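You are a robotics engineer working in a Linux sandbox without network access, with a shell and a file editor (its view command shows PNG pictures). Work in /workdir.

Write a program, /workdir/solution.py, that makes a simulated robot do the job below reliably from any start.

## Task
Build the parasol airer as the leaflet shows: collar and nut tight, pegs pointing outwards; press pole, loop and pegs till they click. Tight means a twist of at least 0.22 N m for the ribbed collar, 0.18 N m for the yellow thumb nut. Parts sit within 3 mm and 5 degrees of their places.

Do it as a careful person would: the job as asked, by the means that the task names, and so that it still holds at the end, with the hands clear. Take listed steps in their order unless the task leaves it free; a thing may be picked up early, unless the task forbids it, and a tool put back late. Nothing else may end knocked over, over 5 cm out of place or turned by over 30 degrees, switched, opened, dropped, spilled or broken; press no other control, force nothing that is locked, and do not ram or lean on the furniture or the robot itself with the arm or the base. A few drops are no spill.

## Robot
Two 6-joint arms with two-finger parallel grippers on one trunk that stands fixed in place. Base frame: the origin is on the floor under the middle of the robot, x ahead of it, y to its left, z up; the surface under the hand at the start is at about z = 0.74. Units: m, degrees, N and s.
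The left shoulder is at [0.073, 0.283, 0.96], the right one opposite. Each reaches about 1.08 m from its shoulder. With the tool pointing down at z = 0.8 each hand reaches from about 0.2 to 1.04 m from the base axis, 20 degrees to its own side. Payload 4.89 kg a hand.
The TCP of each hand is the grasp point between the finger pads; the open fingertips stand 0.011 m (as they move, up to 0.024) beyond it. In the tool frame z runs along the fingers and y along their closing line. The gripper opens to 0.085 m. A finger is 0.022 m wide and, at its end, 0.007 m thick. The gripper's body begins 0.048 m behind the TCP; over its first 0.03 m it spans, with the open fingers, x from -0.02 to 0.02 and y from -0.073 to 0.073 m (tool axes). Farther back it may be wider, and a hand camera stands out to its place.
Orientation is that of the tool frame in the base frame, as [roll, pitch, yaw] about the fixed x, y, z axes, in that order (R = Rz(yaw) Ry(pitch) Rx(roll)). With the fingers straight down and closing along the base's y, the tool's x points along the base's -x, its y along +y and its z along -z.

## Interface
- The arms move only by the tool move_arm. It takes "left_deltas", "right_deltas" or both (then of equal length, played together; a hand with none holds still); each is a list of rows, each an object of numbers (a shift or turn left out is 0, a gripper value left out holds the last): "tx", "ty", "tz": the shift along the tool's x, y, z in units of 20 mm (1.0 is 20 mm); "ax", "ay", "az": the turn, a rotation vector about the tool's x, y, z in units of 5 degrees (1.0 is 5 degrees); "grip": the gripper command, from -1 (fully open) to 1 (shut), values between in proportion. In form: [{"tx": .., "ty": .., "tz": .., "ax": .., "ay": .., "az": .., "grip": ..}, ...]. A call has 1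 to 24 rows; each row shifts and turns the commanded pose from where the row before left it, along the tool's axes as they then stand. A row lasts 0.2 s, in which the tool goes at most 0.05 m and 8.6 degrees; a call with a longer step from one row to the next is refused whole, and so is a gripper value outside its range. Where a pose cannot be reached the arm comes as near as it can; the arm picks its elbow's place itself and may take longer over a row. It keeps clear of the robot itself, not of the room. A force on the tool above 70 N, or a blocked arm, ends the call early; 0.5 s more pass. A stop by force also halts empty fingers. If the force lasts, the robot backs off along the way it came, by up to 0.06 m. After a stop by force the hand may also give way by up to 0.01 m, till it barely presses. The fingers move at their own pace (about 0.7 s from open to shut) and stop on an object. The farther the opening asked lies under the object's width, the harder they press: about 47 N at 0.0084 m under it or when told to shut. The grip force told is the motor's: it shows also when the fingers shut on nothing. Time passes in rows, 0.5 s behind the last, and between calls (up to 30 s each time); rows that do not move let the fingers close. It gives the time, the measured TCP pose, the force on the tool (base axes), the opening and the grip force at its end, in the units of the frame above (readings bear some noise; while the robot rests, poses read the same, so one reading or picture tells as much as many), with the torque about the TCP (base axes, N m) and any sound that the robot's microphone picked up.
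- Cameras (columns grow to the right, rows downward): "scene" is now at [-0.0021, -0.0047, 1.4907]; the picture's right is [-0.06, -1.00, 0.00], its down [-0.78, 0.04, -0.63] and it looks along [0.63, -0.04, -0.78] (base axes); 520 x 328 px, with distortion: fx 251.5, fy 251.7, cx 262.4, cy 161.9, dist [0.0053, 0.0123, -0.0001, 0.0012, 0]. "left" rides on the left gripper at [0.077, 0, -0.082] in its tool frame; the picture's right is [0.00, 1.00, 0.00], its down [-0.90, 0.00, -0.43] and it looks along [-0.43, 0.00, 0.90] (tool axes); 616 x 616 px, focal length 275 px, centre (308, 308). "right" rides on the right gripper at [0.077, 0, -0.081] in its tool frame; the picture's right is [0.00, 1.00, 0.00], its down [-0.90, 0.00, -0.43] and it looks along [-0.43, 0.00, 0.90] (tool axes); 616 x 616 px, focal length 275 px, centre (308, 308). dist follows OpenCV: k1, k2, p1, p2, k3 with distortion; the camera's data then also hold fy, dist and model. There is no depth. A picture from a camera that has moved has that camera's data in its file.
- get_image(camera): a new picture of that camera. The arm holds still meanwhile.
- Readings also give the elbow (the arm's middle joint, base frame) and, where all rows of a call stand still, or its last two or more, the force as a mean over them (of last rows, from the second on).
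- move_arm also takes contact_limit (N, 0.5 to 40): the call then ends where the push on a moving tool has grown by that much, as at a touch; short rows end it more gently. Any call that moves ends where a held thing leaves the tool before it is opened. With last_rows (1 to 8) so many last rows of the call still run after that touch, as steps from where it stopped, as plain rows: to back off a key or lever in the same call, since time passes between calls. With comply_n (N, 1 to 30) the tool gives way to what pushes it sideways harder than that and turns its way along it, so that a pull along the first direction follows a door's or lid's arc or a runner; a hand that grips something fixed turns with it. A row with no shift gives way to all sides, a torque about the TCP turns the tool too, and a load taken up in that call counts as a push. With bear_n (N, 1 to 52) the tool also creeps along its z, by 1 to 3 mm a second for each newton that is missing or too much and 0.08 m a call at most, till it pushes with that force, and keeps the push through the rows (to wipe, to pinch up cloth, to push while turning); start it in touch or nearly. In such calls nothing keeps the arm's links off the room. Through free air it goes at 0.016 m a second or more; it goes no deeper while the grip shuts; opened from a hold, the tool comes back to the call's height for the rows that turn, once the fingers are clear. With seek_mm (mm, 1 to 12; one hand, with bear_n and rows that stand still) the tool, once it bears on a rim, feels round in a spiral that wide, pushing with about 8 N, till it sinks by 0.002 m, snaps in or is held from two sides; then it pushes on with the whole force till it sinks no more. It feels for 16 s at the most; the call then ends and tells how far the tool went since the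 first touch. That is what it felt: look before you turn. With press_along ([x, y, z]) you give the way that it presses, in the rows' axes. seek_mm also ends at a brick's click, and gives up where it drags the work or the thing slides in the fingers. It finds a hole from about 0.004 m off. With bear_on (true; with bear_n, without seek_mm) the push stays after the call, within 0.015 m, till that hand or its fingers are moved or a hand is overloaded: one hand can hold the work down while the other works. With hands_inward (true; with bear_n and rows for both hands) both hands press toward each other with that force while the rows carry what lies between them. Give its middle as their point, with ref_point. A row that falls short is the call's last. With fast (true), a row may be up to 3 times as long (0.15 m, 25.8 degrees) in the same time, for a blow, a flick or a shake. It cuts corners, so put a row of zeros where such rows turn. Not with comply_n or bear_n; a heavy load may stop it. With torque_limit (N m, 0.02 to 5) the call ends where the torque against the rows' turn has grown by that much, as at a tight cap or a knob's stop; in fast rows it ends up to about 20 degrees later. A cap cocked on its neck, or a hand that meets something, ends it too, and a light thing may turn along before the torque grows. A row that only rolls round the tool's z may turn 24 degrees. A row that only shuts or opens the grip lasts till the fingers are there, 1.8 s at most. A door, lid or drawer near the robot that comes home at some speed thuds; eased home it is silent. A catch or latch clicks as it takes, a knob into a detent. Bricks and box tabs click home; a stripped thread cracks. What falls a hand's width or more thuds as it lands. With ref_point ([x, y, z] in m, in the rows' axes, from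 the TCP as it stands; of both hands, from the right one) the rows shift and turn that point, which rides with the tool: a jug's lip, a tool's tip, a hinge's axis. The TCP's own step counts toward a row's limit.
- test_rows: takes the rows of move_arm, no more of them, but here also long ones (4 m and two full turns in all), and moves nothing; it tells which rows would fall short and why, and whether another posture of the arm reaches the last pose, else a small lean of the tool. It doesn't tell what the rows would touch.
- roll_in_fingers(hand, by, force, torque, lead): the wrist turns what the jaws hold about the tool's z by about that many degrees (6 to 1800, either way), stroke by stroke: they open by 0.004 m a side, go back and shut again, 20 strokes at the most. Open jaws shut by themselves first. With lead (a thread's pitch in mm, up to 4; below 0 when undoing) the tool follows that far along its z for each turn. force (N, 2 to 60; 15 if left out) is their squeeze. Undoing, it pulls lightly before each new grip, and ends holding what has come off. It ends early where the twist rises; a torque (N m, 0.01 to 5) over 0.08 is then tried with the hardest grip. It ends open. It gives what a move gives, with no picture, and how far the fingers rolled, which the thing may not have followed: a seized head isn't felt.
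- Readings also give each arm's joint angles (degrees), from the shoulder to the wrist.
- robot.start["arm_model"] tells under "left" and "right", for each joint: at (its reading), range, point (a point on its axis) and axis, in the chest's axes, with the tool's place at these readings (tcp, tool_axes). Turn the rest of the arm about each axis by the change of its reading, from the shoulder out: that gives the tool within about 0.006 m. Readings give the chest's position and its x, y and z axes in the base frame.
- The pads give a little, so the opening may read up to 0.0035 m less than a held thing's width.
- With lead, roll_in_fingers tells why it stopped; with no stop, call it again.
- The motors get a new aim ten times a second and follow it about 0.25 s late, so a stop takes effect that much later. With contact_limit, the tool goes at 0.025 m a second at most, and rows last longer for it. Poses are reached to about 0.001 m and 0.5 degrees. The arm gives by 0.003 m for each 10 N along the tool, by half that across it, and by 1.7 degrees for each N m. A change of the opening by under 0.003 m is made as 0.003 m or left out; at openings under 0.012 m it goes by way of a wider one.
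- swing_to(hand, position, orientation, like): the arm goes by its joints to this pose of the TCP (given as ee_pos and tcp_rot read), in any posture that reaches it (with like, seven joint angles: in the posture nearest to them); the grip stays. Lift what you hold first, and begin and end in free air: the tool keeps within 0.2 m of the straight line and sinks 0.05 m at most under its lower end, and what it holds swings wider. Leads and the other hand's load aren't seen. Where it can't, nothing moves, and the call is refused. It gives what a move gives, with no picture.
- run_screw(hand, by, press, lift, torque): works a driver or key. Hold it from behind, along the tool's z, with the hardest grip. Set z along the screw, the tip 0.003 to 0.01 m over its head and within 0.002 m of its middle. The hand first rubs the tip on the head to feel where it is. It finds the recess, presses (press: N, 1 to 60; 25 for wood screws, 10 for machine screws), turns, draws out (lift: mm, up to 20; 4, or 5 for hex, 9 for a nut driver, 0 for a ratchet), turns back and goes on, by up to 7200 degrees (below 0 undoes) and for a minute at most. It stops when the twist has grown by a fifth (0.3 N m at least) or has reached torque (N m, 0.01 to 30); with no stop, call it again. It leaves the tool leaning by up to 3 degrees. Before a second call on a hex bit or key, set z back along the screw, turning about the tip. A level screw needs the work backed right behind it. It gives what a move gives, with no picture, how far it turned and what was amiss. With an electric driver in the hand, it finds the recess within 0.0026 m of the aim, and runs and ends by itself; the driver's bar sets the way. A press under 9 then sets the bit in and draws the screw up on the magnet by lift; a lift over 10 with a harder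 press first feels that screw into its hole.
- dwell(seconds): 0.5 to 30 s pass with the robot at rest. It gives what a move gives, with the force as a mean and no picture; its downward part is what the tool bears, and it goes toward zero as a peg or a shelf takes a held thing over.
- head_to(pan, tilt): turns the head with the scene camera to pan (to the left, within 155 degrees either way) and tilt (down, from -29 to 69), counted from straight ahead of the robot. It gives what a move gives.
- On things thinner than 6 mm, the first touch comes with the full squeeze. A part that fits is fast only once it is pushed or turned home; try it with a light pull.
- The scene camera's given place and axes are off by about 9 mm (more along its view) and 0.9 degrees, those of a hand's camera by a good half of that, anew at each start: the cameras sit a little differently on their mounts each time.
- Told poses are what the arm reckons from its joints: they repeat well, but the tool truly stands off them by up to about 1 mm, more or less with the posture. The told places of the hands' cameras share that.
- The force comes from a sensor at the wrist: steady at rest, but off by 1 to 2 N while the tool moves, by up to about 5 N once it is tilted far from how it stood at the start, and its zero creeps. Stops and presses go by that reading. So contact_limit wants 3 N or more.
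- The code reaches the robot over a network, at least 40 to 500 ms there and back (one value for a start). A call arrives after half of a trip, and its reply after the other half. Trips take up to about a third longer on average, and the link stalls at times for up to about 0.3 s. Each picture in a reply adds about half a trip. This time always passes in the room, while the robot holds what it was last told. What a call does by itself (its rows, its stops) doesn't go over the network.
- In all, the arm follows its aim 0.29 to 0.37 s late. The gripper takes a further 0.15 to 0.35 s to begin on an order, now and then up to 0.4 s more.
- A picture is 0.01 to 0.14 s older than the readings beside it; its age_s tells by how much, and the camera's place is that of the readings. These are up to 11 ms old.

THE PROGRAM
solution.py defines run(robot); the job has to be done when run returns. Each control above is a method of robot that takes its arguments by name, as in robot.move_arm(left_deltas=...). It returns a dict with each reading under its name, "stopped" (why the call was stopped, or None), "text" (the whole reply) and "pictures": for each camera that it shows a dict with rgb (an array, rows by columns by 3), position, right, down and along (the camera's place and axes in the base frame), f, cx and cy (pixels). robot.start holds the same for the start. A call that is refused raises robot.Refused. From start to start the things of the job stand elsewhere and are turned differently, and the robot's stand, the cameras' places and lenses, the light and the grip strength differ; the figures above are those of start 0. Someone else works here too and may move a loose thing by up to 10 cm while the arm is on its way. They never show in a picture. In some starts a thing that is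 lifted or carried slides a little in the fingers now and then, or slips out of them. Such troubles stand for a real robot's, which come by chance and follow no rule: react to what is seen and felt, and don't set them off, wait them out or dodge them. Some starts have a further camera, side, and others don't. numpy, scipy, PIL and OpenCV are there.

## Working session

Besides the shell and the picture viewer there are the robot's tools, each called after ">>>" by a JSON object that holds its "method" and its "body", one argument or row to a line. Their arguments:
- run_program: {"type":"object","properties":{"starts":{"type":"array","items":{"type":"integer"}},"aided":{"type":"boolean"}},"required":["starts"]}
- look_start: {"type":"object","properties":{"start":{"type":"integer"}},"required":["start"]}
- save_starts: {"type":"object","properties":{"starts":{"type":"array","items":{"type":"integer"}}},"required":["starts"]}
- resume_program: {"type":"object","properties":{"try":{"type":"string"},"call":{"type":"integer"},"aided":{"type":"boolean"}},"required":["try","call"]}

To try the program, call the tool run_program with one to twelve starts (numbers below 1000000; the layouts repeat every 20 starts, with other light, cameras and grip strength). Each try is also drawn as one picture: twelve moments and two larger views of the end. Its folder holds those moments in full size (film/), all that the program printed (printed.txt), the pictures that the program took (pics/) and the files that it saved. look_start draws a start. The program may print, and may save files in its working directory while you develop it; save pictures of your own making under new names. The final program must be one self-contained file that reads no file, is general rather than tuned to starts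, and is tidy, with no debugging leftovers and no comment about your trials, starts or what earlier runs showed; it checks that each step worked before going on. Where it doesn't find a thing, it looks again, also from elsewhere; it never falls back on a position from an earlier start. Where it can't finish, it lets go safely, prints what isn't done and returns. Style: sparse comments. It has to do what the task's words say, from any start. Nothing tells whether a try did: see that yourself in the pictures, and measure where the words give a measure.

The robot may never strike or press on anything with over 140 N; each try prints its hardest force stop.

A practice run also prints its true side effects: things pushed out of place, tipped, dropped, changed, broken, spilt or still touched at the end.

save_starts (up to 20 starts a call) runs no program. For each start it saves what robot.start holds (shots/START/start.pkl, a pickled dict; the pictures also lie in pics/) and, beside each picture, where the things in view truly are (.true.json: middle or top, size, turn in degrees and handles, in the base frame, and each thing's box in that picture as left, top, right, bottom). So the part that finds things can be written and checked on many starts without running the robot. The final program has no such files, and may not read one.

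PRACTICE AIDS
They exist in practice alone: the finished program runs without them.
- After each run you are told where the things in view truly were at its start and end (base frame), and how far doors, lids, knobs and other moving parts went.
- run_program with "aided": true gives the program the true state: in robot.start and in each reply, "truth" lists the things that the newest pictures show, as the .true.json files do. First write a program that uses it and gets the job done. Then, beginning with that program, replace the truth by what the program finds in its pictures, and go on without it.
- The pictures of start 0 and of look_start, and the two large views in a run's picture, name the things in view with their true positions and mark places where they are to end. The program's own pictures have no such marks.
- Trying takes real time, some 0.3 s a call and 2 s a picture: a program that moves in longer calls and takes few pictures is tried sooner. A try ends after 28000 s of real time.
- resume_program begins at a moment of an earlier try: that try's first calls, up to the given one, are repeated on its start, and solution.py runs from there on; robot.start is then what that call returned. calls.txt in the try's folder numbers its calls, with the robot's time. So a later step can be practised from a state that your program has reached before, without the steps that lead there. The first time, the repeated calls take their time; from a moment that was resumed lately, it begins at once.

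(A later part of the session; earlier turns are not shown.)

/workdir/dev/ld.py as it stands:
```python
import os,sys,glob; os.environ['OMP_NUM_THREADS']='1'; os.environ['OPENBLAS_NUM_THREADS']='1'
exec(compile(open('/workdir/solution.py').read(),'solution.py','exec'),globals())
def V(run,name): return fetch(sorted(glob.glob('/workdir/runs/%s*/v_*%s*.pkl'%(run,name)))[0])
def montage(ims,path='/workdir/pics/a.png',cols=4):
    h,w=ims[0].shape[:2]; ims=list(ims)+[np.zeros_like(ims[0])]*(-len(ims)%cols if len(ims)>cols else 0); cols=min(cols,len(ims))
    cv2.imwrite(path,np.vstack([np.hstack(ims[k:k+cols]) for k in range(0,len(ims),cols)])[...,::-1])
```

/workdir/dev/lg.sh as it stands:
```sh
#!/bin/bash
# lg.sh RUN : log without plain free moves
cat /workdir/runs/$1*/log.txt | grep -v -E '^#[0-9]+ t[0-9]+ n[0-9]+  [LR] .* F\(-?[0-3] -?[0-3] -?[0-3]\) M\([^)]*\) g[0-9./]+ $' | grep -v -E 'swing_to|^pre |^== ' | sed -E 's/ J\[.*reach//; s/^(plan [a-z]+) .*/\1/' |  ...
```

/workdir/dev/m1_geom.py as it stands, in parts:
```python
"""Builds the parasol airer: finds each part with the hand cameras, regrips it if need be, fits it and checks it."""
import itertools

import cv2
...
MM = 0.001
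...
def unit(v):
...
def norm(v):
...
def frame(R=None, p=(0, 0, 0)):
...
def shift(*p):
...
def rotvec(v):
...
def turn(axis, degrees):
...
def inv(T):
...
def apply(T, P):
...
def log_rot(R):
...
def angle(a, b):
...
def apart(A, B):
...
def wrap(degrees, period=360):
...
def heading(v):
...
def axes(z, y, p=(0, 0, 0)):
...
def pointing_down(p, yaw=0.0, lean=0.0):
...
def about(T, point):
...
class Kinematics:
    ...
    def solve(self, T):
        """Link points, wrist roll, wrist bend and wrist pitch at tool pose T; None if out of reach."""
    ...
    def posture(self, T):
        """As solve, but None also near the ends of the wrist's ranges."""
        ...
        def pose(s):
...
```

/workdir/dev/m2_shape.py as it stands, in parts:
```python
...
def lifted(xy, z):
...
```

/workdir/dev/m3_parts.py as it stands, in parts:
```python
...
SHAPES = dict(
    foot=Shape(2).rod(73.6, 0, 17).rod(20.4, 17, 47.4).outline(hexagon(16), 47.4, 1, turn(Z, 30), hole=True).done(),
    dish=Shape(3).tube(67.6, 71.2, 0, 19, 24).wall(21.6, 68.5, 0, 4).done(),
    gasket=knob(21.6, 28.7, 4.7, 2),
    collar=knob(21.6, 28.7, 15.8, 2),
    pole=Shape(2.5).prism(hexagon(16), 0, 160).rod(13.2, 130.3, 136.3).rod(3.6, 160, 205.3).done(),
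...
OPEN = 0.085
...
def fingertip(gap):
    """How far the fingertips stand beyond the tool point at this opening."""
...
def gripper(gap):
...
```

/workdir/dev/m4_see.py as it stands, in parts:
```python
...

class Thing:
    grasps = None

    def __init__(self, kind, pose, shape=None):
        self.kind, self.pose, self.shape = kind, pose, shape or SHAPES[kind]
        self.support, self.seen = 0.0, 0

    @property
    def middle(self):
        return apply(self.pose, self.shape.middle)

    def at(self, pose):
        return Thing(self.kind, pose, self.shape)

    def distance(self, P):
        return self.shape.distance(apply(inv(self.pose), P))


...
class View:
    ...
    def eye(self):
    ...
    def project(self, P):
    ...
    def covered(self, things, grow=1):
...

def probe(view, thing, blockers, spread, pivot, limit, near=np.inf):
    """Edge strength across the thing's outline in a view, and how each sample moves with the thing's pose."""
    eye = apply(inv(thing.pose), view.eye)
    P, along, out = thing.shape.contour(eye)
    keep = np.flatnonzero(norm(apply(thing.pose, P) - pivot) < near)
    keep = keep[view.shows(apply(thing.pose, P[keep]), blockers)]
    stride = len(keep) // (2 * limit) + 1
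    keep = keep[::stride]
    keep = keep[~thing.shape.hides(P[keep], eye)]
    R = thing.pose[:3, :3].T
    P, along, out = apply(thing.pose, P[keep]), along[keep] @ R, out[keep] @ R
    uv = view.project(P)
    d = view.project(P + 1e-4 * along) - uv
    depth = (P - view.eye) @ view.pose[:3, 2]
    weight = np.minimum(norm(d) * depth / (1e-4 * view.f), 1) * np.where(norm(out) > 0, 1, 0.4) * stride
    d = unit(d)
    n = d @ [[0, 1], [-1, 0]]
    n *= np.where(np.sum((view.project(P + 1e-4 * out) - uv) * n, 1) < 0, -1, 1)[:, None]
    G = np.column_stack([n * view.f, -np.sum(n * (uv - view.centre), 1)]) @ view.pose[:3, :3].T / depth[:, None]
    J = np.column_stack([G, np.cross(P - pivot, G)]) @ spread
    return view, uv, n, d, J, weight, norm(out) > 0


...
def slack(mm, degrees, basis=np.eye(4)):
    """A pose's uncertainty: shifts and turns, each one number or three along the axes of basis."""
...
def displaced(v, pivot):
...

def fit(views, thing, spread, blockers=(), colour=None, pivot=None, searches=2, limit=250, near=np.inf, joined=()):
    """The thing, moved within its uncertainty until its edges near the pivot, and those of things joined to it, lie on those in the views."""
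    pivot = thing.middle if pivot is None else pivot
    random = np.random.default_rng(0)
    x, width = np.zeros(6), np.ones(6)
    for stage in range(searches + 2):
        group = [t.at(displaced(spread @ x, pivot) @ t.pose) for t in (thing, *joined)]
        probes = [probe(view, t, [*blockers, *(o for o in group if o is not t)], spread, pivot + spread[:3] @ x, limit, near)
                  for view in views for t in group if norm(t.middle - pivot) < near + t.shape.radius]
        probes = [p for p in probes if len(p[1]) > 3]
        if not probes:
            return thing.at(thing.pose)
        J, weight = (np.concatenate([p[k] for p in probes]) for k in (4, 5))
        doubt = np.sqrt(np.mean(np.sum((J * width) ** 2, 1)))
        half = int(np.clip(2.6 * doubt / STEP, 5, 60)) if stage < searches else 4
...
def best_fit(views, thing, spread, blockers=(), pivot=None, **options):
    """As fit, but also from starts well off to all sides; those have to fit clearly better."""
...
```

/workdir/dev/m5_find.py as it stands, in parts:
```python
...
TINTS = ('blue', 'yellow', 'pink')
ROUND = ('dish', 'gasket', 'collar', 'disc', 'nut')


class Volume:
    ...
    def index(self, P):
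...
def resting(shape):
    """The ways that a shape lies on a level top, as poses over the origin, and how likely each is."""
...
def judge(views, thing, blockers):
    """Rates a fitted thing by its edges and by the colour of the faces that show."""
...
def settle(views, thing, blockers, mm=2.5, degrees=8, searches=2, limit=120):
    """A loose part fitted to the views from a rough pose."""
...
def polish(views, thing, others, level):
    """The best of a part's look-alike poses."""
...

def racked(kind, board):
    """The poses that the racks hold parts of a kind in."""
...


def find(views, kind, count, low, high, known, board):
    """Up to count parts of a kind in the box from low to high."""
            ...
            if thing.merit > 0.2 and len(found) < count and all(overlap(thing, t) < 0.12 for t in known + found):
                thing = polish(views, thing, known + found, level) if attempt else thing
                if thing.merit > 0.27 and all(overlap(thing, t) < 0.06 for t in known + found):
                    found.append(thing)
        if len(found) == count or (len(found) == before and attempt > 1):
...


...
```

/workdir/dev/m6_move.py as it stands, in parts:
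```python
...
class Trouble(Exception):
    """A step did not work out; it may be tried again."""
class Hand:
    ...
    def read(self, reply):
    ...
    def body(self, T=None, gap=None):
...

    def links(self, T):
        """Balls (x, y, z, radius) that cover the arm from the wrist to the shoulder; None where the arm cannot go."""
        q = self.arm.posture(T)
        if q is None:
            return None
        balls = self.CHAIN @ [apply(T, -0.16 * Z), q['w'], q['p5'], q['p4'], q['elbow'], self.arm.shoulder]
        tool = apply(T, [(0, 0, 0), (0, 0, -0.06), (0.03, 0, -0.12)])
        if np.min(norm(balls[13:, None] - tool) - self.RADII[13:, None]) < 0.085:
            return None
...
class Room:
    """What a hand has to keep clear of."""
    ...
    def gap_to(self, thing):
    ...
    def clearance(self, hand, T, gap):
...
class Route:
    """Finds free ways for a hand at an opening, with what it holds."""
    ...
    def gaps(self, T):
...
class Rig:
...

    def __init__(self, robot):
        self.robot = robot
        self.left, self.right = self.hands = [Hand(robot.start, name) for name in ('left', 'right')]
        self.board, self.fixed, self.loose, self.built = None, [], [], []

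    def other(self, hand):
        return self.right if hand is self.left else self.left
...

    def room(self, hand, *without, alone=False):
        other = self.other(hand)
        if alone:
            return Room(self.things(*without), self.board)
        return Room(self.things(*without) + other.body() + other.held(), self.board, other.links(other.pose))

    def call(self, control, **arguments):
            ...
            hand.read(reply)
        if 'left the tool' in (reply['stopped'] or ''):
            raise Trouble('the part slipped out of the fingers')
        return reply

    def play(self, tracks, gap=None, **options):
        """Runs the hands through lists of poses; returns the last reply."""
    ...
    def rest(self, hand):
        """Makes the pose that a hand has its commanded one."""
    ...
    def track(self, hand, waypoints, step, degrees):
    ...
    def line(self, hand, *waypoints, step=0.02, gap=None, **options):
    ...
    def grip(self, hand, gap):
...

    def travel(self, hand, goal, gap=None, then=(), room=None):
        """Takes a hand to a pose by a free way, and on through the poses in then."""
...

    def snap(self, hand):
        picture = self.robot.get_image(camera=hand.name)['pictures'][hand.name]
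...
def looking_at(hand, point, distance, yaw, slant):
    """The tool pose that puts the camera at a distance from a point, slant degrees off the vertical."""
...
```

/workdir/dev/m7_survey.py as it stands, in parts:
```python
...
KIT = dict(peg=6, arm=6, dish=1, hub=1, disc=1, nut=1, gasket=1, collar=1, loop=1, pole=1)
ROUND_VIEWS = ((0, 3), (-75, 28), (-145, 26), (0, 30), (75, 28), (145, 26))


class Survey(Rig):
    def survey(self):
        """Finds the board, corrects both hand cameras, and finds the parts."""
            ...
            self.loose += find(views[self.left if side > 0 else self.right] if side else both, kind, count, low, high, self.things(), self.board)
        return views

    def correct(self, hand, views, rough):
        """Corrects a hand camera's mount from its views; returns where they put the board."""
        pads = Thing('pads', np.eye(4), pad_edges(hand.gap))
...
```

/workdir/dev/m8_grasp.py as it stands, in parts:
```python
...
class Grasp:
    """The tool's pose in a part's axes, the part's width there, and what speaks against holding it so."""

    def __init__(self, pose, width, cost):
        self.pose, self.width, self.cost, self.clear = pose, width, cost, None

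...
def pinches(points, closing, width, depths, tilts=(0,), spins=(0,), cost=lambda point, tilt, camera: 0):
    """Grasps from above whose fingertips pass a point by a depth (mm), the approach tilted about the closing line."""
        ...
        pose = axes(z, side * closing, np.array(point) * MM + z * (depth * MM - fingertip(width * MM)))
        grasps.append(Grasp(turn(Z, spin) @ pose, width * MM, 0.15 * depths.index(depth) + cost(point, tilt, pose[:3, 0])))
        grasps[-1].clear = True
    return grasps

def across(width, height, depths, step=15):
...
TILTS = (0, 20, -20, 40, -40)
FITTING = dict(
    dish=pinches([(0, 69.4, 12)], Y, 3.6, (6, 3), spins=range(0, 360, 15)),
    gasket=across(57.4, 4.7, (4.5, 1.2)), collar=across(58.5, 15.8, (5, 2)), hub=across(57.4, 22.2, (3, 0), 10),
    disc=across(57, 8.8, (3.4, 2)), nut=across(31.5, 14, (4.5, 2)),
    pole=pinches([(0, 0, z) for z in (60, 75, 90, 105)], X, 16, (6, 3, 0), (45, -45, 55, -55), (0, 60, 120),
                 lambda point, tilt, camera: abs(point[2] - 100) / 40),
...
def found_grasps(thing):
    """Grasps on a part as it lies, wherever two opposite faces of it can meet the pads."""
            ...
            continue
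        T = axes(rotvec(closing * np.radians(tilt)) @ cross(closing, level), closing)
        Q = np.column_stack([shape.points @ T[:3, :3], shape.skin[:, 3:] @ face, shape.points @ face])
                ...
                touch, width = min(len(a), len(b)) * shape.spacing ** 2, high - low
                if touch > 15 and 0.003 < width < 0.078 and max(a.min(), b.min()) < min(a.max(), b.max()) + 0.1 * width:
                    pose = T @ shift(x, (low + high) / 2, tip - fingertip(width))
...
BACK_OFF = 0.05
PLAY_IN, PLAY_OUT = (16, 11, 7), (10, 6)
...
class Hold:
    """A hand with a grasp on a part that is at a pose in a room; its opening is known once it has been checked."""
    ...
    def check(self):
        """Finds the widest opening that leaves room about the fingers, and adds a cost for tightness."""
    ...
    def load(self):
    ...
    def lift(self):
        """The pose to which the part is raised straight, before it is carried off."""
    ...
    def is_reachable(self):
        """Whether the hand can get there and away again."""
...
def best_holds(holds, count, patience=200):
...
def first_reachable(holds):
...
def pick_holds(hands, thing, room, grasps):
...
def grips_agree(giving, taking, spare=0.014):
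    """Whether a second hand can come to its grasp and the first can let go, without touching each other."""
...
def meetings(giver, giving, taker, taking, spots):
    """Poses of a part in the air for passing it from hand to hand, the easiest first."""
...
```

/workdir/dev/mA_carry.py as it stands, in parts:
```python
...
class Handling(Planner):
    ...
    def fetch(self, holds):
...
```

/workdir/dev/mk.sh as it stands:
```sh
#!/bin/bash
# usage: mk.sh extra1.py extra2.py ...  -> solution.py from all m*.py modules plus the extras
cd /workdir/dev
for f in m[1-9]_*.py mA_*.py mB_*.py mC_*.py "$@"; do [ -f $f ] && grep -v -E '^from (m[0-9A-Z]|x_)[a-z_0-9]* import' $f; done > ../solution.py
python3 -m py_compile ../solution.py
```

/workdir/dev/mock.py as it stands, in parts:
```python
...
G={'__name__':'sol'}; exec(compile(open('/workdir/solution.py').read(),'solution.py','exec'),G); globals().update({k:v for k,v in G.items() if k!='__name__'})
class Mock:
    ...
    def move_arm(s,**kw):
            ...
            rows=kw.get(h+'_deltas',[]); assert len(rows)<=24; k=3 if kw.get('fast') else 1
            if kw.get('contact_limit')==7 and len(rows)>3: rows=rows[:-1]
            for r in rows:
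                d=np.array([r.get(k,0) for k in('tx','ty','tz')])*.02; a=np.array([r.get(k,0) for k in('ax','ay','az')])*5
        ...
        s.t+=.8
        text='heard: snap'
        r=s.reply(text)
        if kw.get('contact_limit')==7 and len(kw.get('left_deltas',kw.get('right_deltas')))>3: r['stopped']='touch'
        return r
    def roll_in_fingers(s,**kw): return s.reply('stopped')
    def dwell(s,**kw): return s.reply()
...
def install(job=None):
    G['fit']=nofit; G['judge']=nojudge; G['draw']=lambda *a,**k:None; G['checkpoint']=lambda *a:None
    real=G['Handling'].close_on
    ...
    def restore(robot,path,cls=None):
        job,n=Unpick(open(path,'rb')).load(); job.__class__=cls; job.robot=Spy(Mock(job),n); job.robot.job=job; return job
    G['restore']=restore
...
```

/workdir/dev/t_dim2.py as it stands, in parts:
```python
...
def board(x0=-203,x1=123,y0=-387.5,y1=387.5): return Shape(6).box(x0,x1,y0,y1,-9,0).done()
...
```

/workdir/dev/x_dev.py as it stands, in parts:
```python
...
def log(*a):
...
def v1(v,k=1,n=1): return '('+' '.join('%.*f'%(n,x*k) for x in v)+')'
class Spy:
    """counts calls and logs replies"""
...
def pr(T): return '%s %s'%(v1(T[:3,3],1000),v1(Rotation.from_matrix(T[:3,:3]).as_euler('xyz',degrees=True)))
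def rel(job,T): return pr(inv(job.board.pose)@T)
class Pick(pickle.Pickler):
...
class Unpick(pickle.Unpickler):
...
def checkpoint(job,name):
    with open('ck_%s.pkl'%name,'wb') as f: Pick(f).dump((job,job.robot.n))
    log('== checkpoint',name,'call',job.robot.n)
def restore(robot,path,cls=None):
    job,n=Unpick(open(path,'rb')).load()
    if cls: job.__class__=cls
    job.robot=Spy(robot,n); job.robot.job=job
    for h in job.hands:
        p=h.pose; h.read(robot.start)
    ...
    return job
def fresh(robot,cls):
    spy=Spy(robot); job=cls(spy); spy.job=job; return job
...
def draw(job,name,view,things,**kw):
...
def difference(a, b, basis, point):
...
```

```bash
cd /workdir/dev; ./lg.sh 022 200
```

```text
arm (17.3 -7.0 176.2) (0.0 -0.0 -31.2) 0.73 -0.1
arm (16.6 12.2 176.3) (0.0 -0.9 27.4) 0.63 -1.6
arm (0.5 -17.3 176.0) (-0.1 0.4 -92.0) 0.70 -0.9
arm (0.3 21.3 176.5) (0.0 -1.0 88.8) 0.74 -1.4
arm (-17.0 12.2 176.2) (-0.0 0.2 149.8) 0.65 -0.6
arm (-16.2 -7.9 176.2) (0.0 -0.1 -149.4) 0.67 0.8
#374 t938 n11 contact_limit=10 R p(90.3 54.4 202.1) e(0.3 0.4 -0.2) 0.2 F(-0 -0 0) M(0.02 -0.03 0.00) g50.4/0 
arm (17.3 -7.2 176.3) (0.0 -0.1 -30.9) 0.73 0.0
arm (16.4 11.8 176.3) (0.0 -0.2 29.5) 0.60 -0.2
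arm (0.7 -17.4 176.0) (-0.1 0.4 -92.0) 0.75 -0.8
arm (0.2 21.1 176.4) (0.0 -0.9 88.9) 0.80 -1.2
arm (-16.5 11.7 176.2) (-0.0 -0.5 149.7) 0.63 -0.6
arm (-16.2 -7.8 176.2) (0.0 -0.1 -149.4) 0.67 0.7
#385 t954 n1  R p(-3.2 -127.9 225.2) e(-0.1 -0.2 4.3) 0.3 F(-1 -4 10) M(-0.08 0.02 0.01) g0.0/27 
press 2.0 h 2.3 F 7.2
#387 t955 n1  R p(-3.3 -128.1 224.4) e(-0.2 -0.4 5.5) 0.3 F(-2 -5 14) M(-0.03 0.08 0.01) g0.0/26 
press 4.0 h 1.5 F 10.8
#389 t956 n1  R p(-3.2 -128.3 224.1) e(-0.1 -0.6 7.2) 0.3 F(-2 -5 18) M(0.02 0.00 0.00) g0.0/27 
press 6.0 h 1.2 F 15.1
#391 t958 n1  R p(-3.1 -128.3 223.9) e(-0.0 -0.6 9.0) 0.3 F(-3 -6 22) M(0.02 0.09 0.03) g0.0/27 
press 8.0 h 1.0 F 18.3
#393 t959 n1  R p(-2.6 -128.1 223.7) e(0.5 -0.4 10.8) 0.3 F(-3 -6 25) M(0.01 0.16 0.04) g0.0/27 
press 10.0 h 0.8 F 22.2
#395 t960 n1  R p(-2.6 -128.1 223.5) e(0.5 -0.4 12.6) 0.4 F(-2 -6 30) M(0.04 0.06 0.01) g0.0/26 
press 12.0 h 0.6 F 26.6
#397 t961 n1  R p(-2.6 -128.2 223.3) e(0.5 -0.5 14.4) 0.5 F(-2 -6 34) M(0.04 0.13 0.02) g0.0/27 
press 14.0 h 0.4 F 30.3
#399 t962 n1  R p(-2.5 -128.4 223.1) e(0.6 -0.7 16.2) 0.5 F(-2 -7 36) M(0.04 0.13 0.04) g0.0/27 
press 16.0 h 0.2 F 32.9
#401 t963 n1  R p(-2.3 -128.5 222.9) e(0.8 -0.8 18.0) 0.6 F(-3 -7 40) M(-0.01 0.12 0.04) g0.0/27 
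press 18.0 h 0.0 F 37.2
arm (17.5 -6.9 176.2) (0.0 -0.1 -30.6) 0.70 0.5
arm (16.3 12.1 176.3) (0.0 -0.3 29.9) 0.64 0.3
arm (0.9 -17.3 176.0) (-0.1 0.5 -91.6) 0.75 -0.3
arm (0.1 21.2 176.4) (0.0 -0.9 89.3) 0.79 -0.9
arm (-16.4 11.8 176.1) (-0.0 -0.4 150.1) 0.65 -0.4
arm (-16.3 -7.7 176.2) (0.0 0.6 -149.0) 0.73 0.9
```

```bash
cd /workdir/dev; for r in 012 013 014 015 016; do echo "--- $r"; sed -n '/^@guarded/,$p' ../runs/$r*/solution.py | tail -32 | cut -c1-220; done | head -120; cat mklay.py
```

```text
--- 012
--- 013
@guarded
def run(robot):
    s=restore(robot,'/workdir/runs/010_start9/ck_dish.pkl',Airer); R=s.right
    g=[t for t in s.loose if t.kind=='gasket'][0]; g.pose=shift(*g.pose[:2,3],s.board.pose[2,3]+.01)
    for k,(tip,ask) in enumerate(((-.002,.0515),(-.004,0))):
        T=g.pose@pointing_down((0,0,tip+fingertip(.0574)),0)
        s.travel(R,up(40)@T,.072); s.line(R,T); s.grip(R,ask); s.call('dwell',seconds=1)
        draw(s,'grip',s.snap(R),[g],box=(308,330,150))
        try:
            for z in (2,4,6,10,20,40):
                s.line(R,up(z)@T)
                if z in(6,40): draw(s,'z%d'%z,s.snap(R),[],box=(308,330,150))
            s.line(R,up(1)@T,step=.005)
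        except Trouble as e: log(e); draw(s,'lost',s.snap(R),[],box=(308,330,150))
        s.grip(R,.072)
--- 014
@guarded
def run(robot):
    s=restore(robot,'/workdir/runs/010_start9/ck_dish.pkl',Airer)
    s.loose[-1]=racked('pole',s.board)[0]; s.built[1].pose=s.board.pose@up(17.5)
    for t in s.loose:
        if t.kind in ROUND+('hub',): t.pose=shift(*t.pose[:2,3],s.board.pose[2,3]+dict(gasket=.01,disc=.0075).get(t.kind,0))@turn(Z,heading(t.pose[:,0]))
    hold,goal,left=put(s,'gasket',22); s.let_go(hold,goal@up(-4.5))
    checkpoint(s,'gasket')
    hold,goal,left=put(s,'collar',21); h=hold.hand
    for k in range(3):
        r=s.call('roll_in_fingers',hand=h.name,by=1080,lead=2,torque=.28,force=20); h.aim=h.pose
        log('height %.1f'%s.height(h,goal))
        if 'fingers rolled: 1080' not in r['text']: break
    s.let_go(hold,goal)
    checkpoint(s,'collar')
    hold,goal,left=put(s,'pole',30); h=hold.hand
    checkpoint(s,'pole_on')
    s.feel(h,15,3); log('height %.1f'%s.height(h,goal))
    s.feel(h,30); log('height %.1f'%s.height(h,goal))
    s.let_go(hold,goal)
    checkpoint(s,'pole')
--- 015
@guarded
def run(robot):
    s=restore(robot,'/workdir/runs/014_start9/ck_gasket.pkl',Airer); R=s.right
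    g=s.built[-1]
    T=shift(*g.pose[:2,3],s.board.pose[2,3]+fingertip(.044))@frame(R.aim[:3,:3])
    s.line(R,up(54)@T,gap=.044)
    for z in (48,46,44,40,34):
        s.line(R,up(z)@T,step=.002,contact_limit=15)
    s.line(R,up(24)@T,step=.002,contact_limit=8)
    s.line(R,up(75)@T,gap=.07); v=s.snap(R); n=fit([v],g,slack(1,1.5),s.things(g)); log(rel(s,n.pose),n.support); draw(s,'pushed',v,[n])
    checkpoint(s,'gasket')
    hold,goal,left=put(s,'collar',21); screw(s,hold,goal,2,.28); s.let_go(hold,goal)
    checkpoint(s,'collar')
    hold,goal,left=put(s,'pole',30); h=hold.hand
    s.feel(h,15,3); log('height %.1f'%s.height(h,goal))
    s.feel(h,35); log('height %.1f'%s.height(h,goal))
    n=s.let_go(hold,goal); s.built[-1].pose=n.pose
    checkpoint(s,'pole')
    hold,goal,left=put(s,'hub',69); h=hold.hand
    checkpoint(s,'hub_on')
    if left>3: s.feel(h,10,2); log('height %.1f'%s.height(h,goal))
    n=s.let_go(hold,goal); s.built[-1].pose=n.pose
    checkpoint(s,'hub')
--- 016
@guarded
def run(robot):
    s=restore(robot,'/workdir/runs/015_start9/ck_gasket.pkl',Airer); R=s.right
    g=s.built[-1]
    T=shift(*g.pose[:2,3],s.board.pose[2,3]+fingertip(.044))@frame(R.aim[:3,:3])
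    s.line(R,up(34)@T,gap=.044)
    s.line(R,up(12)@T,step=.003,contact_limit=35)
    s.line(R,up(75)@T,gap=.07)
    hold,goal,left=put(s,'collar',21); h=hold.hand
    for k in range(3):
        r=s.call('roll_in_fingers',hand=h.name,by=1080,lead=2,torque=.07,force=20); h.aim=h.pose
        if 'stopped' in r['text']: break
    log(h.arm.solve(h.pose)['roll'],s.robot.last['right_joint angles'])
    s.line(h,h.aim@turn(Z,-60),step=.01); s.grip(h,0); log('M',h.moment)
    for k in range(14):
        s.line(h,h.aim@turn(Z,5)); log('M',k*5+5,h.moment[2])
        if abs(h.moment[2])>.4: break
    s.let_go(hold,goal); refit_foot(s,h)
    checkpoint(s,'collar')
    hold,goal,left=put(s,'pole',30); h=hold.hand
    if left>5:
        s.feel(h,15,3); log('height %.1f'%s.height(h,goal)); resync(s,h)
    s.line(h,up(-20)@h.aim,step=.003,contact_limit=40); log('height %.1f'%s.height(h,goal))
    n=s.let_go(hold,goal); s.built[-1].pose=n.pose
    checkpoint(s,'pole')
    hold,goal,left=put(s,'hub',69); h=hold.hand
    checkpoint(s,'hub_on')
    if left>3: s.feel(h,10,2); log('height %.1f'%s.height(h,goal)); resync(s,h)
    n=s.let_go(hold,goal); s.built[-1].pose=n.pose
    checkpoint(s,'hub')
"""mklay.py starts: perceived layouts -> lay/ck_N.pkl (job checkpoints for the mock)"""
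import sys,os; from mock import *
import data
os.makedirs('lay',exist_ok=True)
def views_of(s):
    if s in (0,17,19):
        job,n=Unpick(open('/workdir/runs/009_start%d/ck_survey.pkl'%s,'rb')).load(); V=fetch('/workdir/runs/009_start%d/views.pkl'%s)
        return dict(left=V[0],right=V[1]),job.board.pose[:3,3],job
    V,O,truth,cal=data.survey(s)
    class R: start=data.start(s); Refused=Exception
    job=Airer(R); job.robot=Spy(R)
    for h in job.hands:
        h.mount=cal[h.name][0]
        W=[]
        for v in V[h.name]:
            w=View(dict(rgb=v.rgb,f=v.f,cx=v.centre[0]+.5,cy=v.centre[1]+.5),v.pose,[Thing('hand',b.pose,gripper(.085)) for b in v.blockers]); w.grey=v.grey; W.append(w)
        V[h.name]=W
    job.board=Thing('board',shift(O))
    return V,O,job
if __name__=='__main__':
  for s in map(int,sys.argv[1:]):
    t=time.time(); V,O,job=views_of(s); origin=job.board.pose
    job.built,job.fixed,job.loose=[Thing('foot',origin)],[Thing('racks',origin)],[]
    both=V['left']+V['right']
    job.fixed.append(find_leaflet(both,job.board,job.things()))
    for kind,count in KIT.items():
        side=dict(peg=1,arm=1,pole=0).get(kind,-1)
        low,high=origin[:3,3]+[(-0.27,-0.47 if side<0 else -0.13,-0.014),(0.2,0.47 if side>0 else 0.13,0.1)]
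        job.loose+=find(V['left' if side>0 else 'right'] if side else both,kind,count,low,high,job.things(),job.board)
    for h in job.hands: h.aim=h.pose=pointing_down(apply(origin,(-.1,h.side*.42,.27)))
    job.robot=Spy(type('R',(),dict(start=0,Refused=Exception)))
    with open('lay/ck_%d.pkl'%s,'wb') as f: Pick(f).dump((job,0))
    with open('lay/views_%d.pkl'%s,'wb') as f: Pick(f).dump(V)
    print(s,'%.0fs'%(time.time()-t),{k:n-sum(t.kind==k for t in job.loose) for k,n in KIT.items() if n!=sum(t.kind==k for t in job.loose)},' '.join('%s%.2f'%(t.kind[0],t.merit) for t in job.loose),flush=True)
```

```bash
cd /workdir/dev; for r in 012 013 014; do echo "--- $r"; ./lg.sh $r 210 | grep -v -E '^(plan|held|goal)' | head -34; done
```

```text
--- 012
#37 t57 n5  R p(-100.4 -343.9 55.5) e(-0.8 -0.3 -5.1) 0.2 F(1 -0 -0) M(0.06 0.11 -0.01) g50.8/0 stopped in row 4 (right hand): the held thing left the tool; the commanded pose is now the measured one
--- 013
#35 t45 dwell seconds=1 
#39 t48 n1  R p(-100.8 -343.8 31.9) e(-0.7 0.1 -1.8) 0.2 F(1 -0 -5) M(0.09 0.02 -0.04) g53.1/5 
#41 t49 n2  R p(-100.6 -343.8 35.6) e(-0.5 0.1 -2.1) 0.2 F(0 -0 0) M(0.05 0.06 -0.02) g52.0/1 stopped in row 1 (right hand): the held thing left the tool; the commanded pose is now the measured one
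the part slipped out of the fingers
#47 t58 dwell seconds=1 
#51 t62 n1  R p(-100.8 -343.8 27.4) e(-0.7 0.1 -4.3) 0.3 F(0 0 -5) M(-0.37 0.06 -0.25) g49.9/37 
#53 t63 n2  R p(-100.3 -344.0 31.8) e(-0.2 -0.1 -3.9) 0.3 F(-1 2 -19) M(-0.45 0.10 0.18) g49.9/36 
#54 t65 n3  R p(-99.2 -343.3 47.1) e(0.9 0.6 1.4) 0.8 F(1 7 -19) M(-0.51 0.10 0.01) g49.9/37 
#55 t66 n4  R p(-99.4 -342.1 68.3) e(0.7 1.8 2.6) 0.7 F(3 10 -21) M(-0.44 0.04 0.02) g49.9/37 
#57 t69 n11  R p(-100.0 -343.6 38.9) e(0.1 0.3 12.2) 0.2 F(-6 0 28) M(0.02 0.27 0.02) g28.3/34 
--- 014
#41 t60 n12 contact_limit=4 R p(-1.4 1.0 48.6) e(0.0 -0.0 0.0) 0.5 F(0 0 -0) M(-0.02 0.05 0.00) g56.4/0 
lowered to 1.0
after gasket (-1.2 1.2 22.1) (-0.1 0.5 -0.0) 0.21
#53 t81 n13 contact_limit=4 R p(0.3 0.9 72.6) e(0.7 -0.3 26.9) 0.2 F(0 0 1) M(-0.02 -0.04 0.00) g57.5/37 stopped in row 4 (right hand): the force on the tool changed by as much as was asked; the commanded pose 
lowered to 24.4
#54 t146 roll_in_fingers by=1080 lead=2 torque=0.28 force=20 R p(0.1 -1.0 72.5) e(-0.2 -1.9 -0.1) 140.5 F(0 -0 0) M(0.01 0.02 0.00) g71.5/0 fingers rolled: 1040.0 | strokes: 7
height 24.3
after collar (-0.8 1.0 26.0) (0.5 0.6 -75.0) 0.31
#62 t163 n1  L p(-162.5 11.9 33.9) e(-1.3 0.0 1.3) 0.3 F(-2 -1 4) M(-0.04 -0.13 -0.28) g16.1/37 
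#67 t172 n17 contact_limit=4 L p(-6.6 11.7 133.8) e(0.3 -0.7 30.4) 0.3 F(0 1 -3) M(-0.25 0.00 -0.02) g16.1/36 stopped in row 7 (left hand): the force on the tool changed by as much as was asked; the commanded p
lowered to 26.9
#68 t192 n3 bear_n=15 press_along=[0.69 0.   0.72] seek_mm=3 L p(-7.2 9.9 107.9) e(-0.6 -1.8 -25.9) 2.0 F(1 9 2) M(0.09 -0.07 0.16) g16.1/37 the left tool went since the first touch: [-0.0005, -0.0023, 0.0001]
height 0.8
#69 t193 n3 bear_n=30 press_along=[ 0.68 -0.02  0.73] L p(-7.2 10.9 105.8) e(0.0 1.0 -2.1) 1.3 F(-1 13 23) M(-0.36 -0.07 0.00) g16.1/37 heard: snap
height -1.0
after pole (0.4 -0.2 17.4) (-0.3 0.1 89.5) 0.66
```

```bash
cd /workdir/dev; cat > t.py <<'E'
exec(open('ld.py').read())
for s in list(range(18))+[19]:
    job,n=fetch('lay/ck_%d.pkl'%s)
    print(s,' '.join('%s%.2f'%(t.kind[:2],t.merit) for t in job.loose).replace('0.','.'),'| tilts',' '.join('%s%.0f/%.1f'%(t.kind[:2],angle(t.pose[:3,2],Z),(apply(t.pose,t.shape.hull)[:,2].min()-job.board.pose[2,3])*1000) for t in job.loose if t.kind not in('arm','peg')))
E
python3 t.py
```

```text
0 pe.51 pe.49 pe.53 pe.51 pe.47 pe.46 ar.72 ar.66 ar.66 ar.58 ar.73 ar.63 di.72 hu.71 di.68 nu.50 ga.64 co.64 lo.66 po.51 | tilts di0/0.5 hu0/0.5 di1/7.5 nu4/-0.7 ga0/10.0 co1/-0.4 lo98/0.1 po90/6.7
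1 pe.36 pe.45 pe.44 pe.42 pe.39 pe.29 ar.65 ar.61 ar.60 ar.65 ar.48 ar.56 di.63 hu.61 di.59 nu.45 ga.59 co.59 lo.72 po.46 | tilts di0/0.6 hu0/0.5 di2/7.1 nu6/-1.4 ga1/9.3 co1/-0.0 lo99/0.2 po90/6.8
2 pe.56 pe.49 pe.49 pe.44 pe.43 pe.37 ar.66 ar.64 ar.60 ar.57 ar.57 ar.57 di.63 hu.65 di.60 nu.50 ga.59 co.61 lo.67 po.49 | tilts di0/0.1 hu0/0.5 di1/7.2 nu5/-1.4 ga1/9.2 co1/-0.4 lo100/0.2 po90/6.7
3 pe.44 pe.42 pe.50 pe.48 pe.47 pe.45 ar.68 ar.63 ar.61 ar.59 ar.55 ar.66 di.64 hu.60 di.59 nu.50 ga.62 co.60 lo.73 po.48 | tilts di0/0.8 hu0/0.5 di2/7.3 nu5/-0.6 ga0/9.9 co1/0.1 lo100/0.8 po90/6.9
4 pe.44 pe.56 pe.55 pe.53 pe.47 pe.45 ar.67 ar.63 ar.61 ar.58 ar.58 ar.59 di.66 hu.64 di.62 nu.50 ga.58 co.60 lo.71 po.46 | tilts di0/0.5 hu0/1.1 di1/7.9 nu5/-0.5 ga1/9.9 co0/0.4 lo98/0.4 po90/7.2
5 pe.39 pe.38 pe.48 pe.47 pe.44 pe.43 ar.64 ar.63 ar.58 ar.55 ar.54 ar.61 di.58 hu.59 di.58 nu.47 ga.59 co.58 lo.69 po.48 | tilts di0/0.3 hu0/1.3 di1/8.0 nu5/-0.3 ga1/9.9 co1/0.2 lo98/0.6 po90/7.1
6 pe.33 pe.50 pe.44 pe.44 pe.41 pe.36 ar.55 ar.54 ar.50 ar.49 ar.57 ar.34 di.70 hu.76 di.65 nu.50 ga.63 co.64 lo.66 po.48 | tilts di0/-0.0 hu1/0.0 di1/7.7 nu5/-1.2 ga0/10.1 co1/-0.6 lo97/-0.0 po90/7.1
7 pe.44 pe.39 pe.52 pe.49 pe.49 pe.44 ar.63 ar.60 ar.58 ar.57 ar.61 ar.56 di.68 hu.75 di.65 nu.51 ga.60 co.64 lo.75 po.47 | tilts di0/0.7 hu0/0.8 di1/7.9 nu6/0.1 ga1/10.4 co0/0.1 lo98/0.1 po90/7.0
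8 pe.59 pe.58 pe.57 pe.44 pe.41 pe.47 ar.70 ar.65 ar.62 ar.67 ar.61 ar.57 di.69 hu.68 di.63 nu.49 ga.63 co.65 lo.70 po.50 | tilts di0/0.4 hu0/0.4 di1/7.5 nu4/-1.3 ga1/9.9 co0/-0.1 lo98/0.1 po90/6.9
9 pe.44 pe.44 pe.44 pe.56 pe.49 pe.41 ar.70 ar.67 ar.65 ar.61 ar.60 ar.64 di.67 hu.65 di.57 nu.49 ga.58 co.62 lo.69 po.51 | tilts di0/0.9 hu0/0.6 di1/7.5 nu5/-1.2 ga1/10.0 co1/0.1 lo99/0.5 po90/6.9
10 pe.43 pe.43 pe.41 pe.49 pe.48 pe.46 ar.64 ar.63 ar.57 ar.53 ar.32 ar.63 di.60 hu.59 di.54 nu.45 ga.51 co.60 lo.67 po.41 | tilts di0/0.8 hu1/0.7 di2/7.1 nu5/0.2 ga1/8.9 co180/0.3 lo99/0.3 po90/6.3
11 pe.47 pe.45 pe.44 pe.61 pe.58 pe.55 ar.62 ar.62 ar.70 ar.65 ar.62 ar.64 di.61 hu.67 di.59 nu.48 ga.59 co.63 lo.69 po.52 | tilts di0/0.5 hu0/0.7 di1/7.3 nu4/0.3 ga1/9.6 co1/-0.2 lo99/0.3 po90/6.9
12 pe.49 pe.46 pe.66 pe.63 pe.61 pe.58 ar.67 ar.64 ar.67 ar.65 ar.61 di.53 hu.50 di.51 nu.44 ga.53 co.54 lo.64 po.48 | tilts di0/0.7 hu1/0.9 di2/7.5 nu7/-1.0 ga1/9.3 co1/0.2 lo98/0.4 po90/7.0
13 pe.61 pe.56 pe.54 pe.54 pe.51 pe.50 ar.70 ar.65 ar.63 ar.68 ar.59 ar.69 di.68 hu.67 di.65 nu.50 ga.61 co.63 lo.72 po.51 | tilts di0/-0.1 hu0/0.2 di1/7.3 nu5/-1.7 ga0/9.6 co1/-0.3 lo98/-0.2 po90/7.0
14 pe.50 pe.50 pe.48 pe.41 pe.40 pe.37 ar.69 ar.66 ar.61 ar.61 ar.59 ar.57 di.58 hu.62 di.61 nu.46 ga.58 co.61 lo.66 po.51 | tilts di0/0.9 hu0/0.8 di1/7.3 nu6/-1.2 ga1/9.7 co1/-0.1 lo99/0.8 po90/6.7
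15 pe.67 pe.60 pe.58 pe.56 pe.50 pe.37 ar.70 ar.68 ar.65 ar.65 ar.62 ar.69 di.57 hu.57 di.53 nu.41 ga.52 co.56 lo.63 po.47 | tilts di0/0.1 hu0/0.9 di2/7.0 nu5/-1.0 ga1/8.8 co1/-0.3 lo97/-0.1 po90/6.8
16 pe.49 pe.43 pe.54 pe.47 pe.45 pe.45 ar.70 ar.61 ar.70 ar.62 ar.62 ar.60 di.65 hu.66 di.64 nu.46 ga.61 co.62 lo.71 po.51 | tilts di0/-0.2 hu0/0.5 di2/7.3 nu6/-1.4 ga0/9.6 co1/-0.4 lo99/0.1 po90/7.0
17 pe.70 pe.62 pe.57 pe.56 pe.47 pe.52 ar.69 ar.67 ar.67 ar.65 ar.65 ar.67 di.66 hu.67 di.63 nu.50 ga.59 co.62 lo.75 po.49 | tilts di0/0.3 hu0/0.4 di1/7.3 nu7/-2.9 ga1/9.0 co1/0.1 lo100/0.6 po90/6.6
19 pe.61 pe.57 pe.54 pe.53 pe.52 pe.47 ar.62 ar.61 ar.60 ar.59 ar.61 ar.66 di.67 hu.67 di.63 nu.48 ga.59 co.63 lo.72 po.49 | tilts di0/0.8 hu0/0.7 di1/7.8 nu4/-0.2 ga1/10.2 co1/0.1 lo100/0.8 po90/6.9
```

```bash
cd /workdir/dev; python3 - <<'E'
def sub(f,a,b,n=1):
    s=open(f).read(); assert s.count(a)>=1,(f,a); open(f,'w').write(s.replace(a,b))
# riders
sub('m4_see.py','''class Thing:
    grasps = None

    def __init__(self, kind, pose, shape=None):
        self.kind, self.pose, self.shape = kind, pose, shape or SHAPES[kind]
        self.support, self.seen = 0.0, 0
''','''class Thing:
    """A shape at a pose; its riders are things that move with it, in its own axes."""

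    def __init__(self, kind, pose, shape=None, riders=()):
        self.kind, self.pose, self.shape, self.riders = kind, pose, shape or SHAPES[kind], riders
        self.support = self.seen = self.merit = 0.0
        self.grasps, self.covered, self.home = None, {}, True
''')
sub('m4_see.py','''        return Thing(self.kind, pose, self.shape)
''','''        return Thing(self.kind, pose, self.shape, self.riders)

    def carrying(self, things):
        return Thing(self.kind, self.pose, self.shape, [t.at(inv(self.pose) @ t.pose) for t in things if t is not self])
''')
sub('m4_see.py',", near=np.inf, joined=()):",", near=np.inf):")
sub('m4_see.py',"until its edges near the pivot, and those of things joined to it, lie on those in the views.","until its edges (those near the pivot) lie on those in the views.")
sub('m4_see.py',"        group = [t.at(displaced(spread @ x, pivot) @ t.pose) for t in (thing, *joined)]\n","        pose = displaced(spread @ x, pivot) @ thing.pose\n        group = [thing.at(pose)] + [t.at(pose @ t.pose) for t in thing.riders]\n")
sub('m4_see.py',"thing.kind != ","thing.kind != ",0) if 0 else None
# find
sub('m5_find.py','''ROUND = ('dish', 'gasket', 'collar', 'disc', 'nut')
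''','''ROUND = ('dish', 'gasket', 'collar', 'hub', 'disc', 'nut')
''')
sub('m5_find.py','''def racked(kind, board):''','''def levelled(views, thing, others, level):
    """A round part that lies flat, set upright and exactly on what bears it."""
    tilt = angle(thing.pose[:3, 2], Z)
    if thing.kind not in ROUND or 10 < tilt < (181 if thing.kind == 'dish' else 170):
        return thing
    bottom = thing.middle[2] - thing.shape.middle[2]
    tops = level + np.array([-9, 0, dict(gasket=10, disc=7.5).get(thing.kind, 0)]) * MM
    bottom = next((top for top in tops if abs(top - bottom) < 2.5 * MM), bottom)
    flat = thing.at(shift(*thing.middle[:2], bottom) @ turn(Z, heading(thing.pose[:3, 0])))
    return judge(views, fit(views, flat, slack((1, 1, 0.01), (0.01, 0.01, 4)), others), others)


def is_sure(thing):
    return thing.merit > dict(peg=0.37, pole=0.38, nut=0.4).get(thing.kind, 0.45)


def racked(kind, board):''')
sub('m5_find.py',"                thing = polish(views, thing, known + found, level) if attempt else thing\n","                thing = polish(views, thing, known + found, level) if attempt else thing\n                thing = levelled(views, thing, known + found, level)\n")
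# move
sub('m6_move.py','''        self.board, self.fixed, self.loose, self.built = None, [], [], []
''','''        self.board, self.fixed, self.loose, self.built = None, [], [], []
        self.clicked, self.spot, self.failed = False, None, []
''')
sub('m6_move.py','''    def room(self, hand, *without, alone=False):
        other = self.other(hand)
        if alone:
            return Room(self.things(*without), self.board)
        return Room(self.things(*without) + other.body() + other.held(), self.board, other.links(other.pose))
''','''    def room(self, hand):
        other = self.other(hand)
        return Room(self.things() + other.body() + other.held(), self.board, other.links(other.pose, True))
''')
sub('m6_move.py','''    def links(self, T):
        """Balls (x, y, z, radius) that cover the arm from the wrist to the shoulder; None where the arm cannot go."""
        q = self.arm.posture(T)
        if q is None:
            return None
''','''    def links(self, T, anyhow=False):
        """Balls (x, y, z, radius) that cover the arm from the wrist to the shoulder; None where the arm should not go."""
        q = self.arm.solve(T) if anyhow else self.arm.posture(T)
        if q is None:
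            return np.zeros((0, 4)) if anyhow else None
''')
sub('m6_move.py',"        if np.min(norm(balls[13:, None] - tool)","        if not anyhow and np.min(norm(balls[13:, None] - tool)")
sub('m6_move.py','''        if 'left the tool' in (reply['stopped'] or ''):
            raise Trouble('the part slipped out of the fingers')
''','''        self.clicked |= 'snap' in reply['text']
        for hand in self.hands:
            if hand.load and hand.name + '_deltas' in arguments and 'left the tool' in (reply['stopped'] or ''):
                self.rest(hand)
                self.spot = hand.held()[0].middle
                raise Trouble(f'the {hand.load.kind} slipped in the fingers')
''')
s=open('m6_move.py').read()
old=s[s.index("    def travel(self"):s.index("    def snap(self")]
new='''    def travel(self, hand, goal, gap=None, room=None):
        """Takes a hand to a pose by a free way; its fingers close before it leaves, or open once it is there."""
        if gap is not None and gap < hand.gap - 0.002:
            self.grip(hand, gap)
        way = Route(hand, room or self.room(hand), hand.gap, hand.load).find(hand.aim, goal)
        if way is None:
            raise Trouble(f'no free way for the {hand.name} hand')
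        step, degrees = (0.045, 13) if hand.load else (0.07, 20)
        reply = self.play({hand: self.track(hand, way, step, degrees)}, fast=True)
        distance, degrees = apart(hand.pose, goal)
        if reply['stopped'] or distance > 0.004 or degrees > 4:
            self.rest(hand)
            raise Trouble(f'the {hand.name} hand did not arrive')
        if gap is not None and gap > hand.gap + 0.002:
            self.grip(hand, gap)

    def make_room(self, hand, *poses):
        """Parks the other hand as far out as these poses of a hand need."""
        idle = self.other(hand)
        parked = idle.side * (idle.aim[1, 3] - self.board.pose[1, 3])
        for out in (0.42, 0.52, 0.62, 0.7):
            goal = pointing_down(apply(self.board.pose, (-0.1, idle.side * out, 0.27)))
            room = Room(idle.body(goal), self.board, idle.links(goal, True))
            if out > parked - 0.02 and not any(-1 < room.clearance(hand, shift(0, 0, z) @ T, OPEN) < 0.019
                                               for T in (hand.aim, *poses) for z in (0.07, 0.14, 0.22)):
                break
        if apart(idle.aim, goal)[0] > 0.01:
            self.travel(idle, goal)

'''
open('m6_move.py','w').write(s.replace(old,new))
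sub('m8_grasp.py',"if touch > 15 and 0.003 < width < 0.078 and","if touch > 15 and 0.003 < width < widest and")
sub('m8_grasp.py',"        T = axes(rotvec(closing","        widest = 0.018 if thing.kind == 'peg' and abs(face[1]) > 0.5 else 0.078\n        T = axes(rotvec(closing")
sub('m8_grasp.py','''        self.pose, self.width, self.cost, self.clear = pose, width, cost, None''','''        self.pose, self.width, self.cost, self.clear = pose, width, cost, clear''')
sub('m8_grasp.py',"def __init__(self, pose, width, cost):","def __init__(self, pose, width, cost, clear=None):")
sub('m8_grasp.py',"cost(point, tilt, pose[:3, 0])))\n        grasps[-1].clear = True\n","cost(point, tilt, pose[:3, 0]), True))\n")
E
cat >> m7_survey.py <<'E'

    def views_of(self, point, rounds, distance=0.25):
        """Pictures of a point from as many of these sides (yaw, slant) as the nearer hand can get to."""
        hand = self.left if point[1] > self.board.pose[1, 3] + 0.03 else self.right
        self.make_room(hand, looking_at(hand, point, distance, 0, 0))
        room, views = self.room(hand), []
        for yaw, slant in rounds:
            poses = (looking_at(hand, point, distance + more, yaw, slant) for more in (0, 0.05, 0.1, 0.15))
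            goal = next((T for T in poses if room.clearance(hand, T, OPEN) > 0.015 and T[2, 3] > self.board.pose[2, 3] + 0.1), None)
            if goal is not None:
                with contextlib.suppress(Trouble):
                    self.travel(hand, goal, OPEN, room)
                    views.append(self.snap(hand))
        return views

    def missing(self, kind):
        return KIT[kind] - sum(t.kind == kind for t in self.built + [t for t in self.loose if is_sure(t)])

    def look_again(self, point, height=0.1):
        """Looks closely at a part of the table: checks what is known there, and finds what is not."""
        point = np.array([*point[:2], self.board.pose[2, 3]])
        offset = self.random.uniform(-15, 15)
        views = self.views_of(point, [(yaw + offset, slant) for yaw, slant in CLOSE_VIEWS])
        if len(views) < 3:
            return
        low, high = point - (0.2, 0.2, 0.014), point + (0.2, 0.2, height)
        self.follow_airer(views)
        for thing in [t for t in self.loose if np.all(np.abs(t.middle - point)[:2] < 0.17)]:
            others = self.things(thing)
            seen = levelled(views, settle(views, thing, others, 1.2, 3, limit=400), others, point[2])
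            log('again', thing.kind, rel(self, seen.pose), '%.2f -> %.2f seen %.0f moved %.1f' % (thing.merit, seen.merit, seen.seen, 1000 * apart(seen.pose, thing.pose)[0]))
            if seen.seen > 60 or not is_sure(thing):
                self.loose.remove(thing)
                self.loose += [seen] * is_sure(seen)
        for kind in KIT:
            count = self.missing(kind)
            if count > 0:
                doubtful = [t for t in self.loose if t.kind == kind and not is_sure(t)]
                found = find(views, kind, count, low, high, self.things(), self.board)
                log('found', kind, [rel(self, t.pose) + ' %.2f' % t.merit for t in found])
                self.loose = [t for t in self.loose if t not in doubtful] + sorted(doubtful + found, key=lambda t: -t.merit)[:count]
        draw(self, 'again', views[0], [t for t in self.loose if norm(t.middle - point) < 0.25], size=880)

    def search(self, kinds):
        """Goes over the table until the parts of these kinds have all been seen well."""
        for x, y, height in SEARCH_SPOTS:
            if any(self.missing(kind) > 0 for kind in kinds):
                self.look_again(apply(self.board.pose, (x, y, 0)), height)

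    def follow_airer(self, views):
        """Finds the airer anew if it does not stand where it stood."""
        airer = self.built[0].carrying(self.built)
        seen = fit(views, airer, slack((2, 2, 0.1), (0.01, 0.01, 2)), self.fixed, limit=120)
        log('airer', difference(airer.pose, seen.pose, self.board.pose, airer.middle), '%.2f %.0f' % (seen.support, seen.seen))
        if seen.seen > 300 and seen.support < 0.3:
            starts = [airer.at(shift(x, y, 0) @ airer.pose) for x, y in itertools.product(np.arange(-0.1, 0.11, 0.025), repeat=2)]
            best = max((fit(views[:2], t, slack((10, 10, 0.1), (0.01, 0.01, 6)), searches=3, limit=40) for t in starts), key=lambda t: t.support)
            best = best_fit(views, best, slack((2, 2, 0.1), (0.01, 0.01, 8)), self.fixed, limit=120)
            log('airer moved?', difference(airer.pose, best.pose, self.board.pose, airer.middle), '%.2f' % best.support)
            if best.support > seen.support + 0.15:
                self.move_built(best.pose @ inv(airer.pose), self.built)

    def move_built(self, move, things):
        for thing in things:
            thing.pose = move @ thing.pose
E
python3 - <<'E'
def sub(f,a,b,n=1):
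    s=open(f).read(); assert s.count(a)>=1,(f,a); open(f,'w').write(s.replace(a,b))
sub('m1_geom.py',"import itertools\n","import contextlib\nimport itertools\n")
sub('m7_survey.py',"(75, 28), (145, 26))\n","(75, 28), (145, 26))\nCLOSE_VIEWS = ((0, 3), (-40, 32), (-115, 30), (115, 30), (40, 32))\nSEARCH_SPOTS = ((-0.05, 0.26, 0.1), (-0.05, 0, 0.26), (-0.05, -0.26, 0.1), (-0.05, -0.55, 0.1), (0.1, 0.3, 0.1), (0.1, -0.3, 0.1))\n")
sub('m7_survey.py',"        return views\n\n    def correct","\n    def correct")
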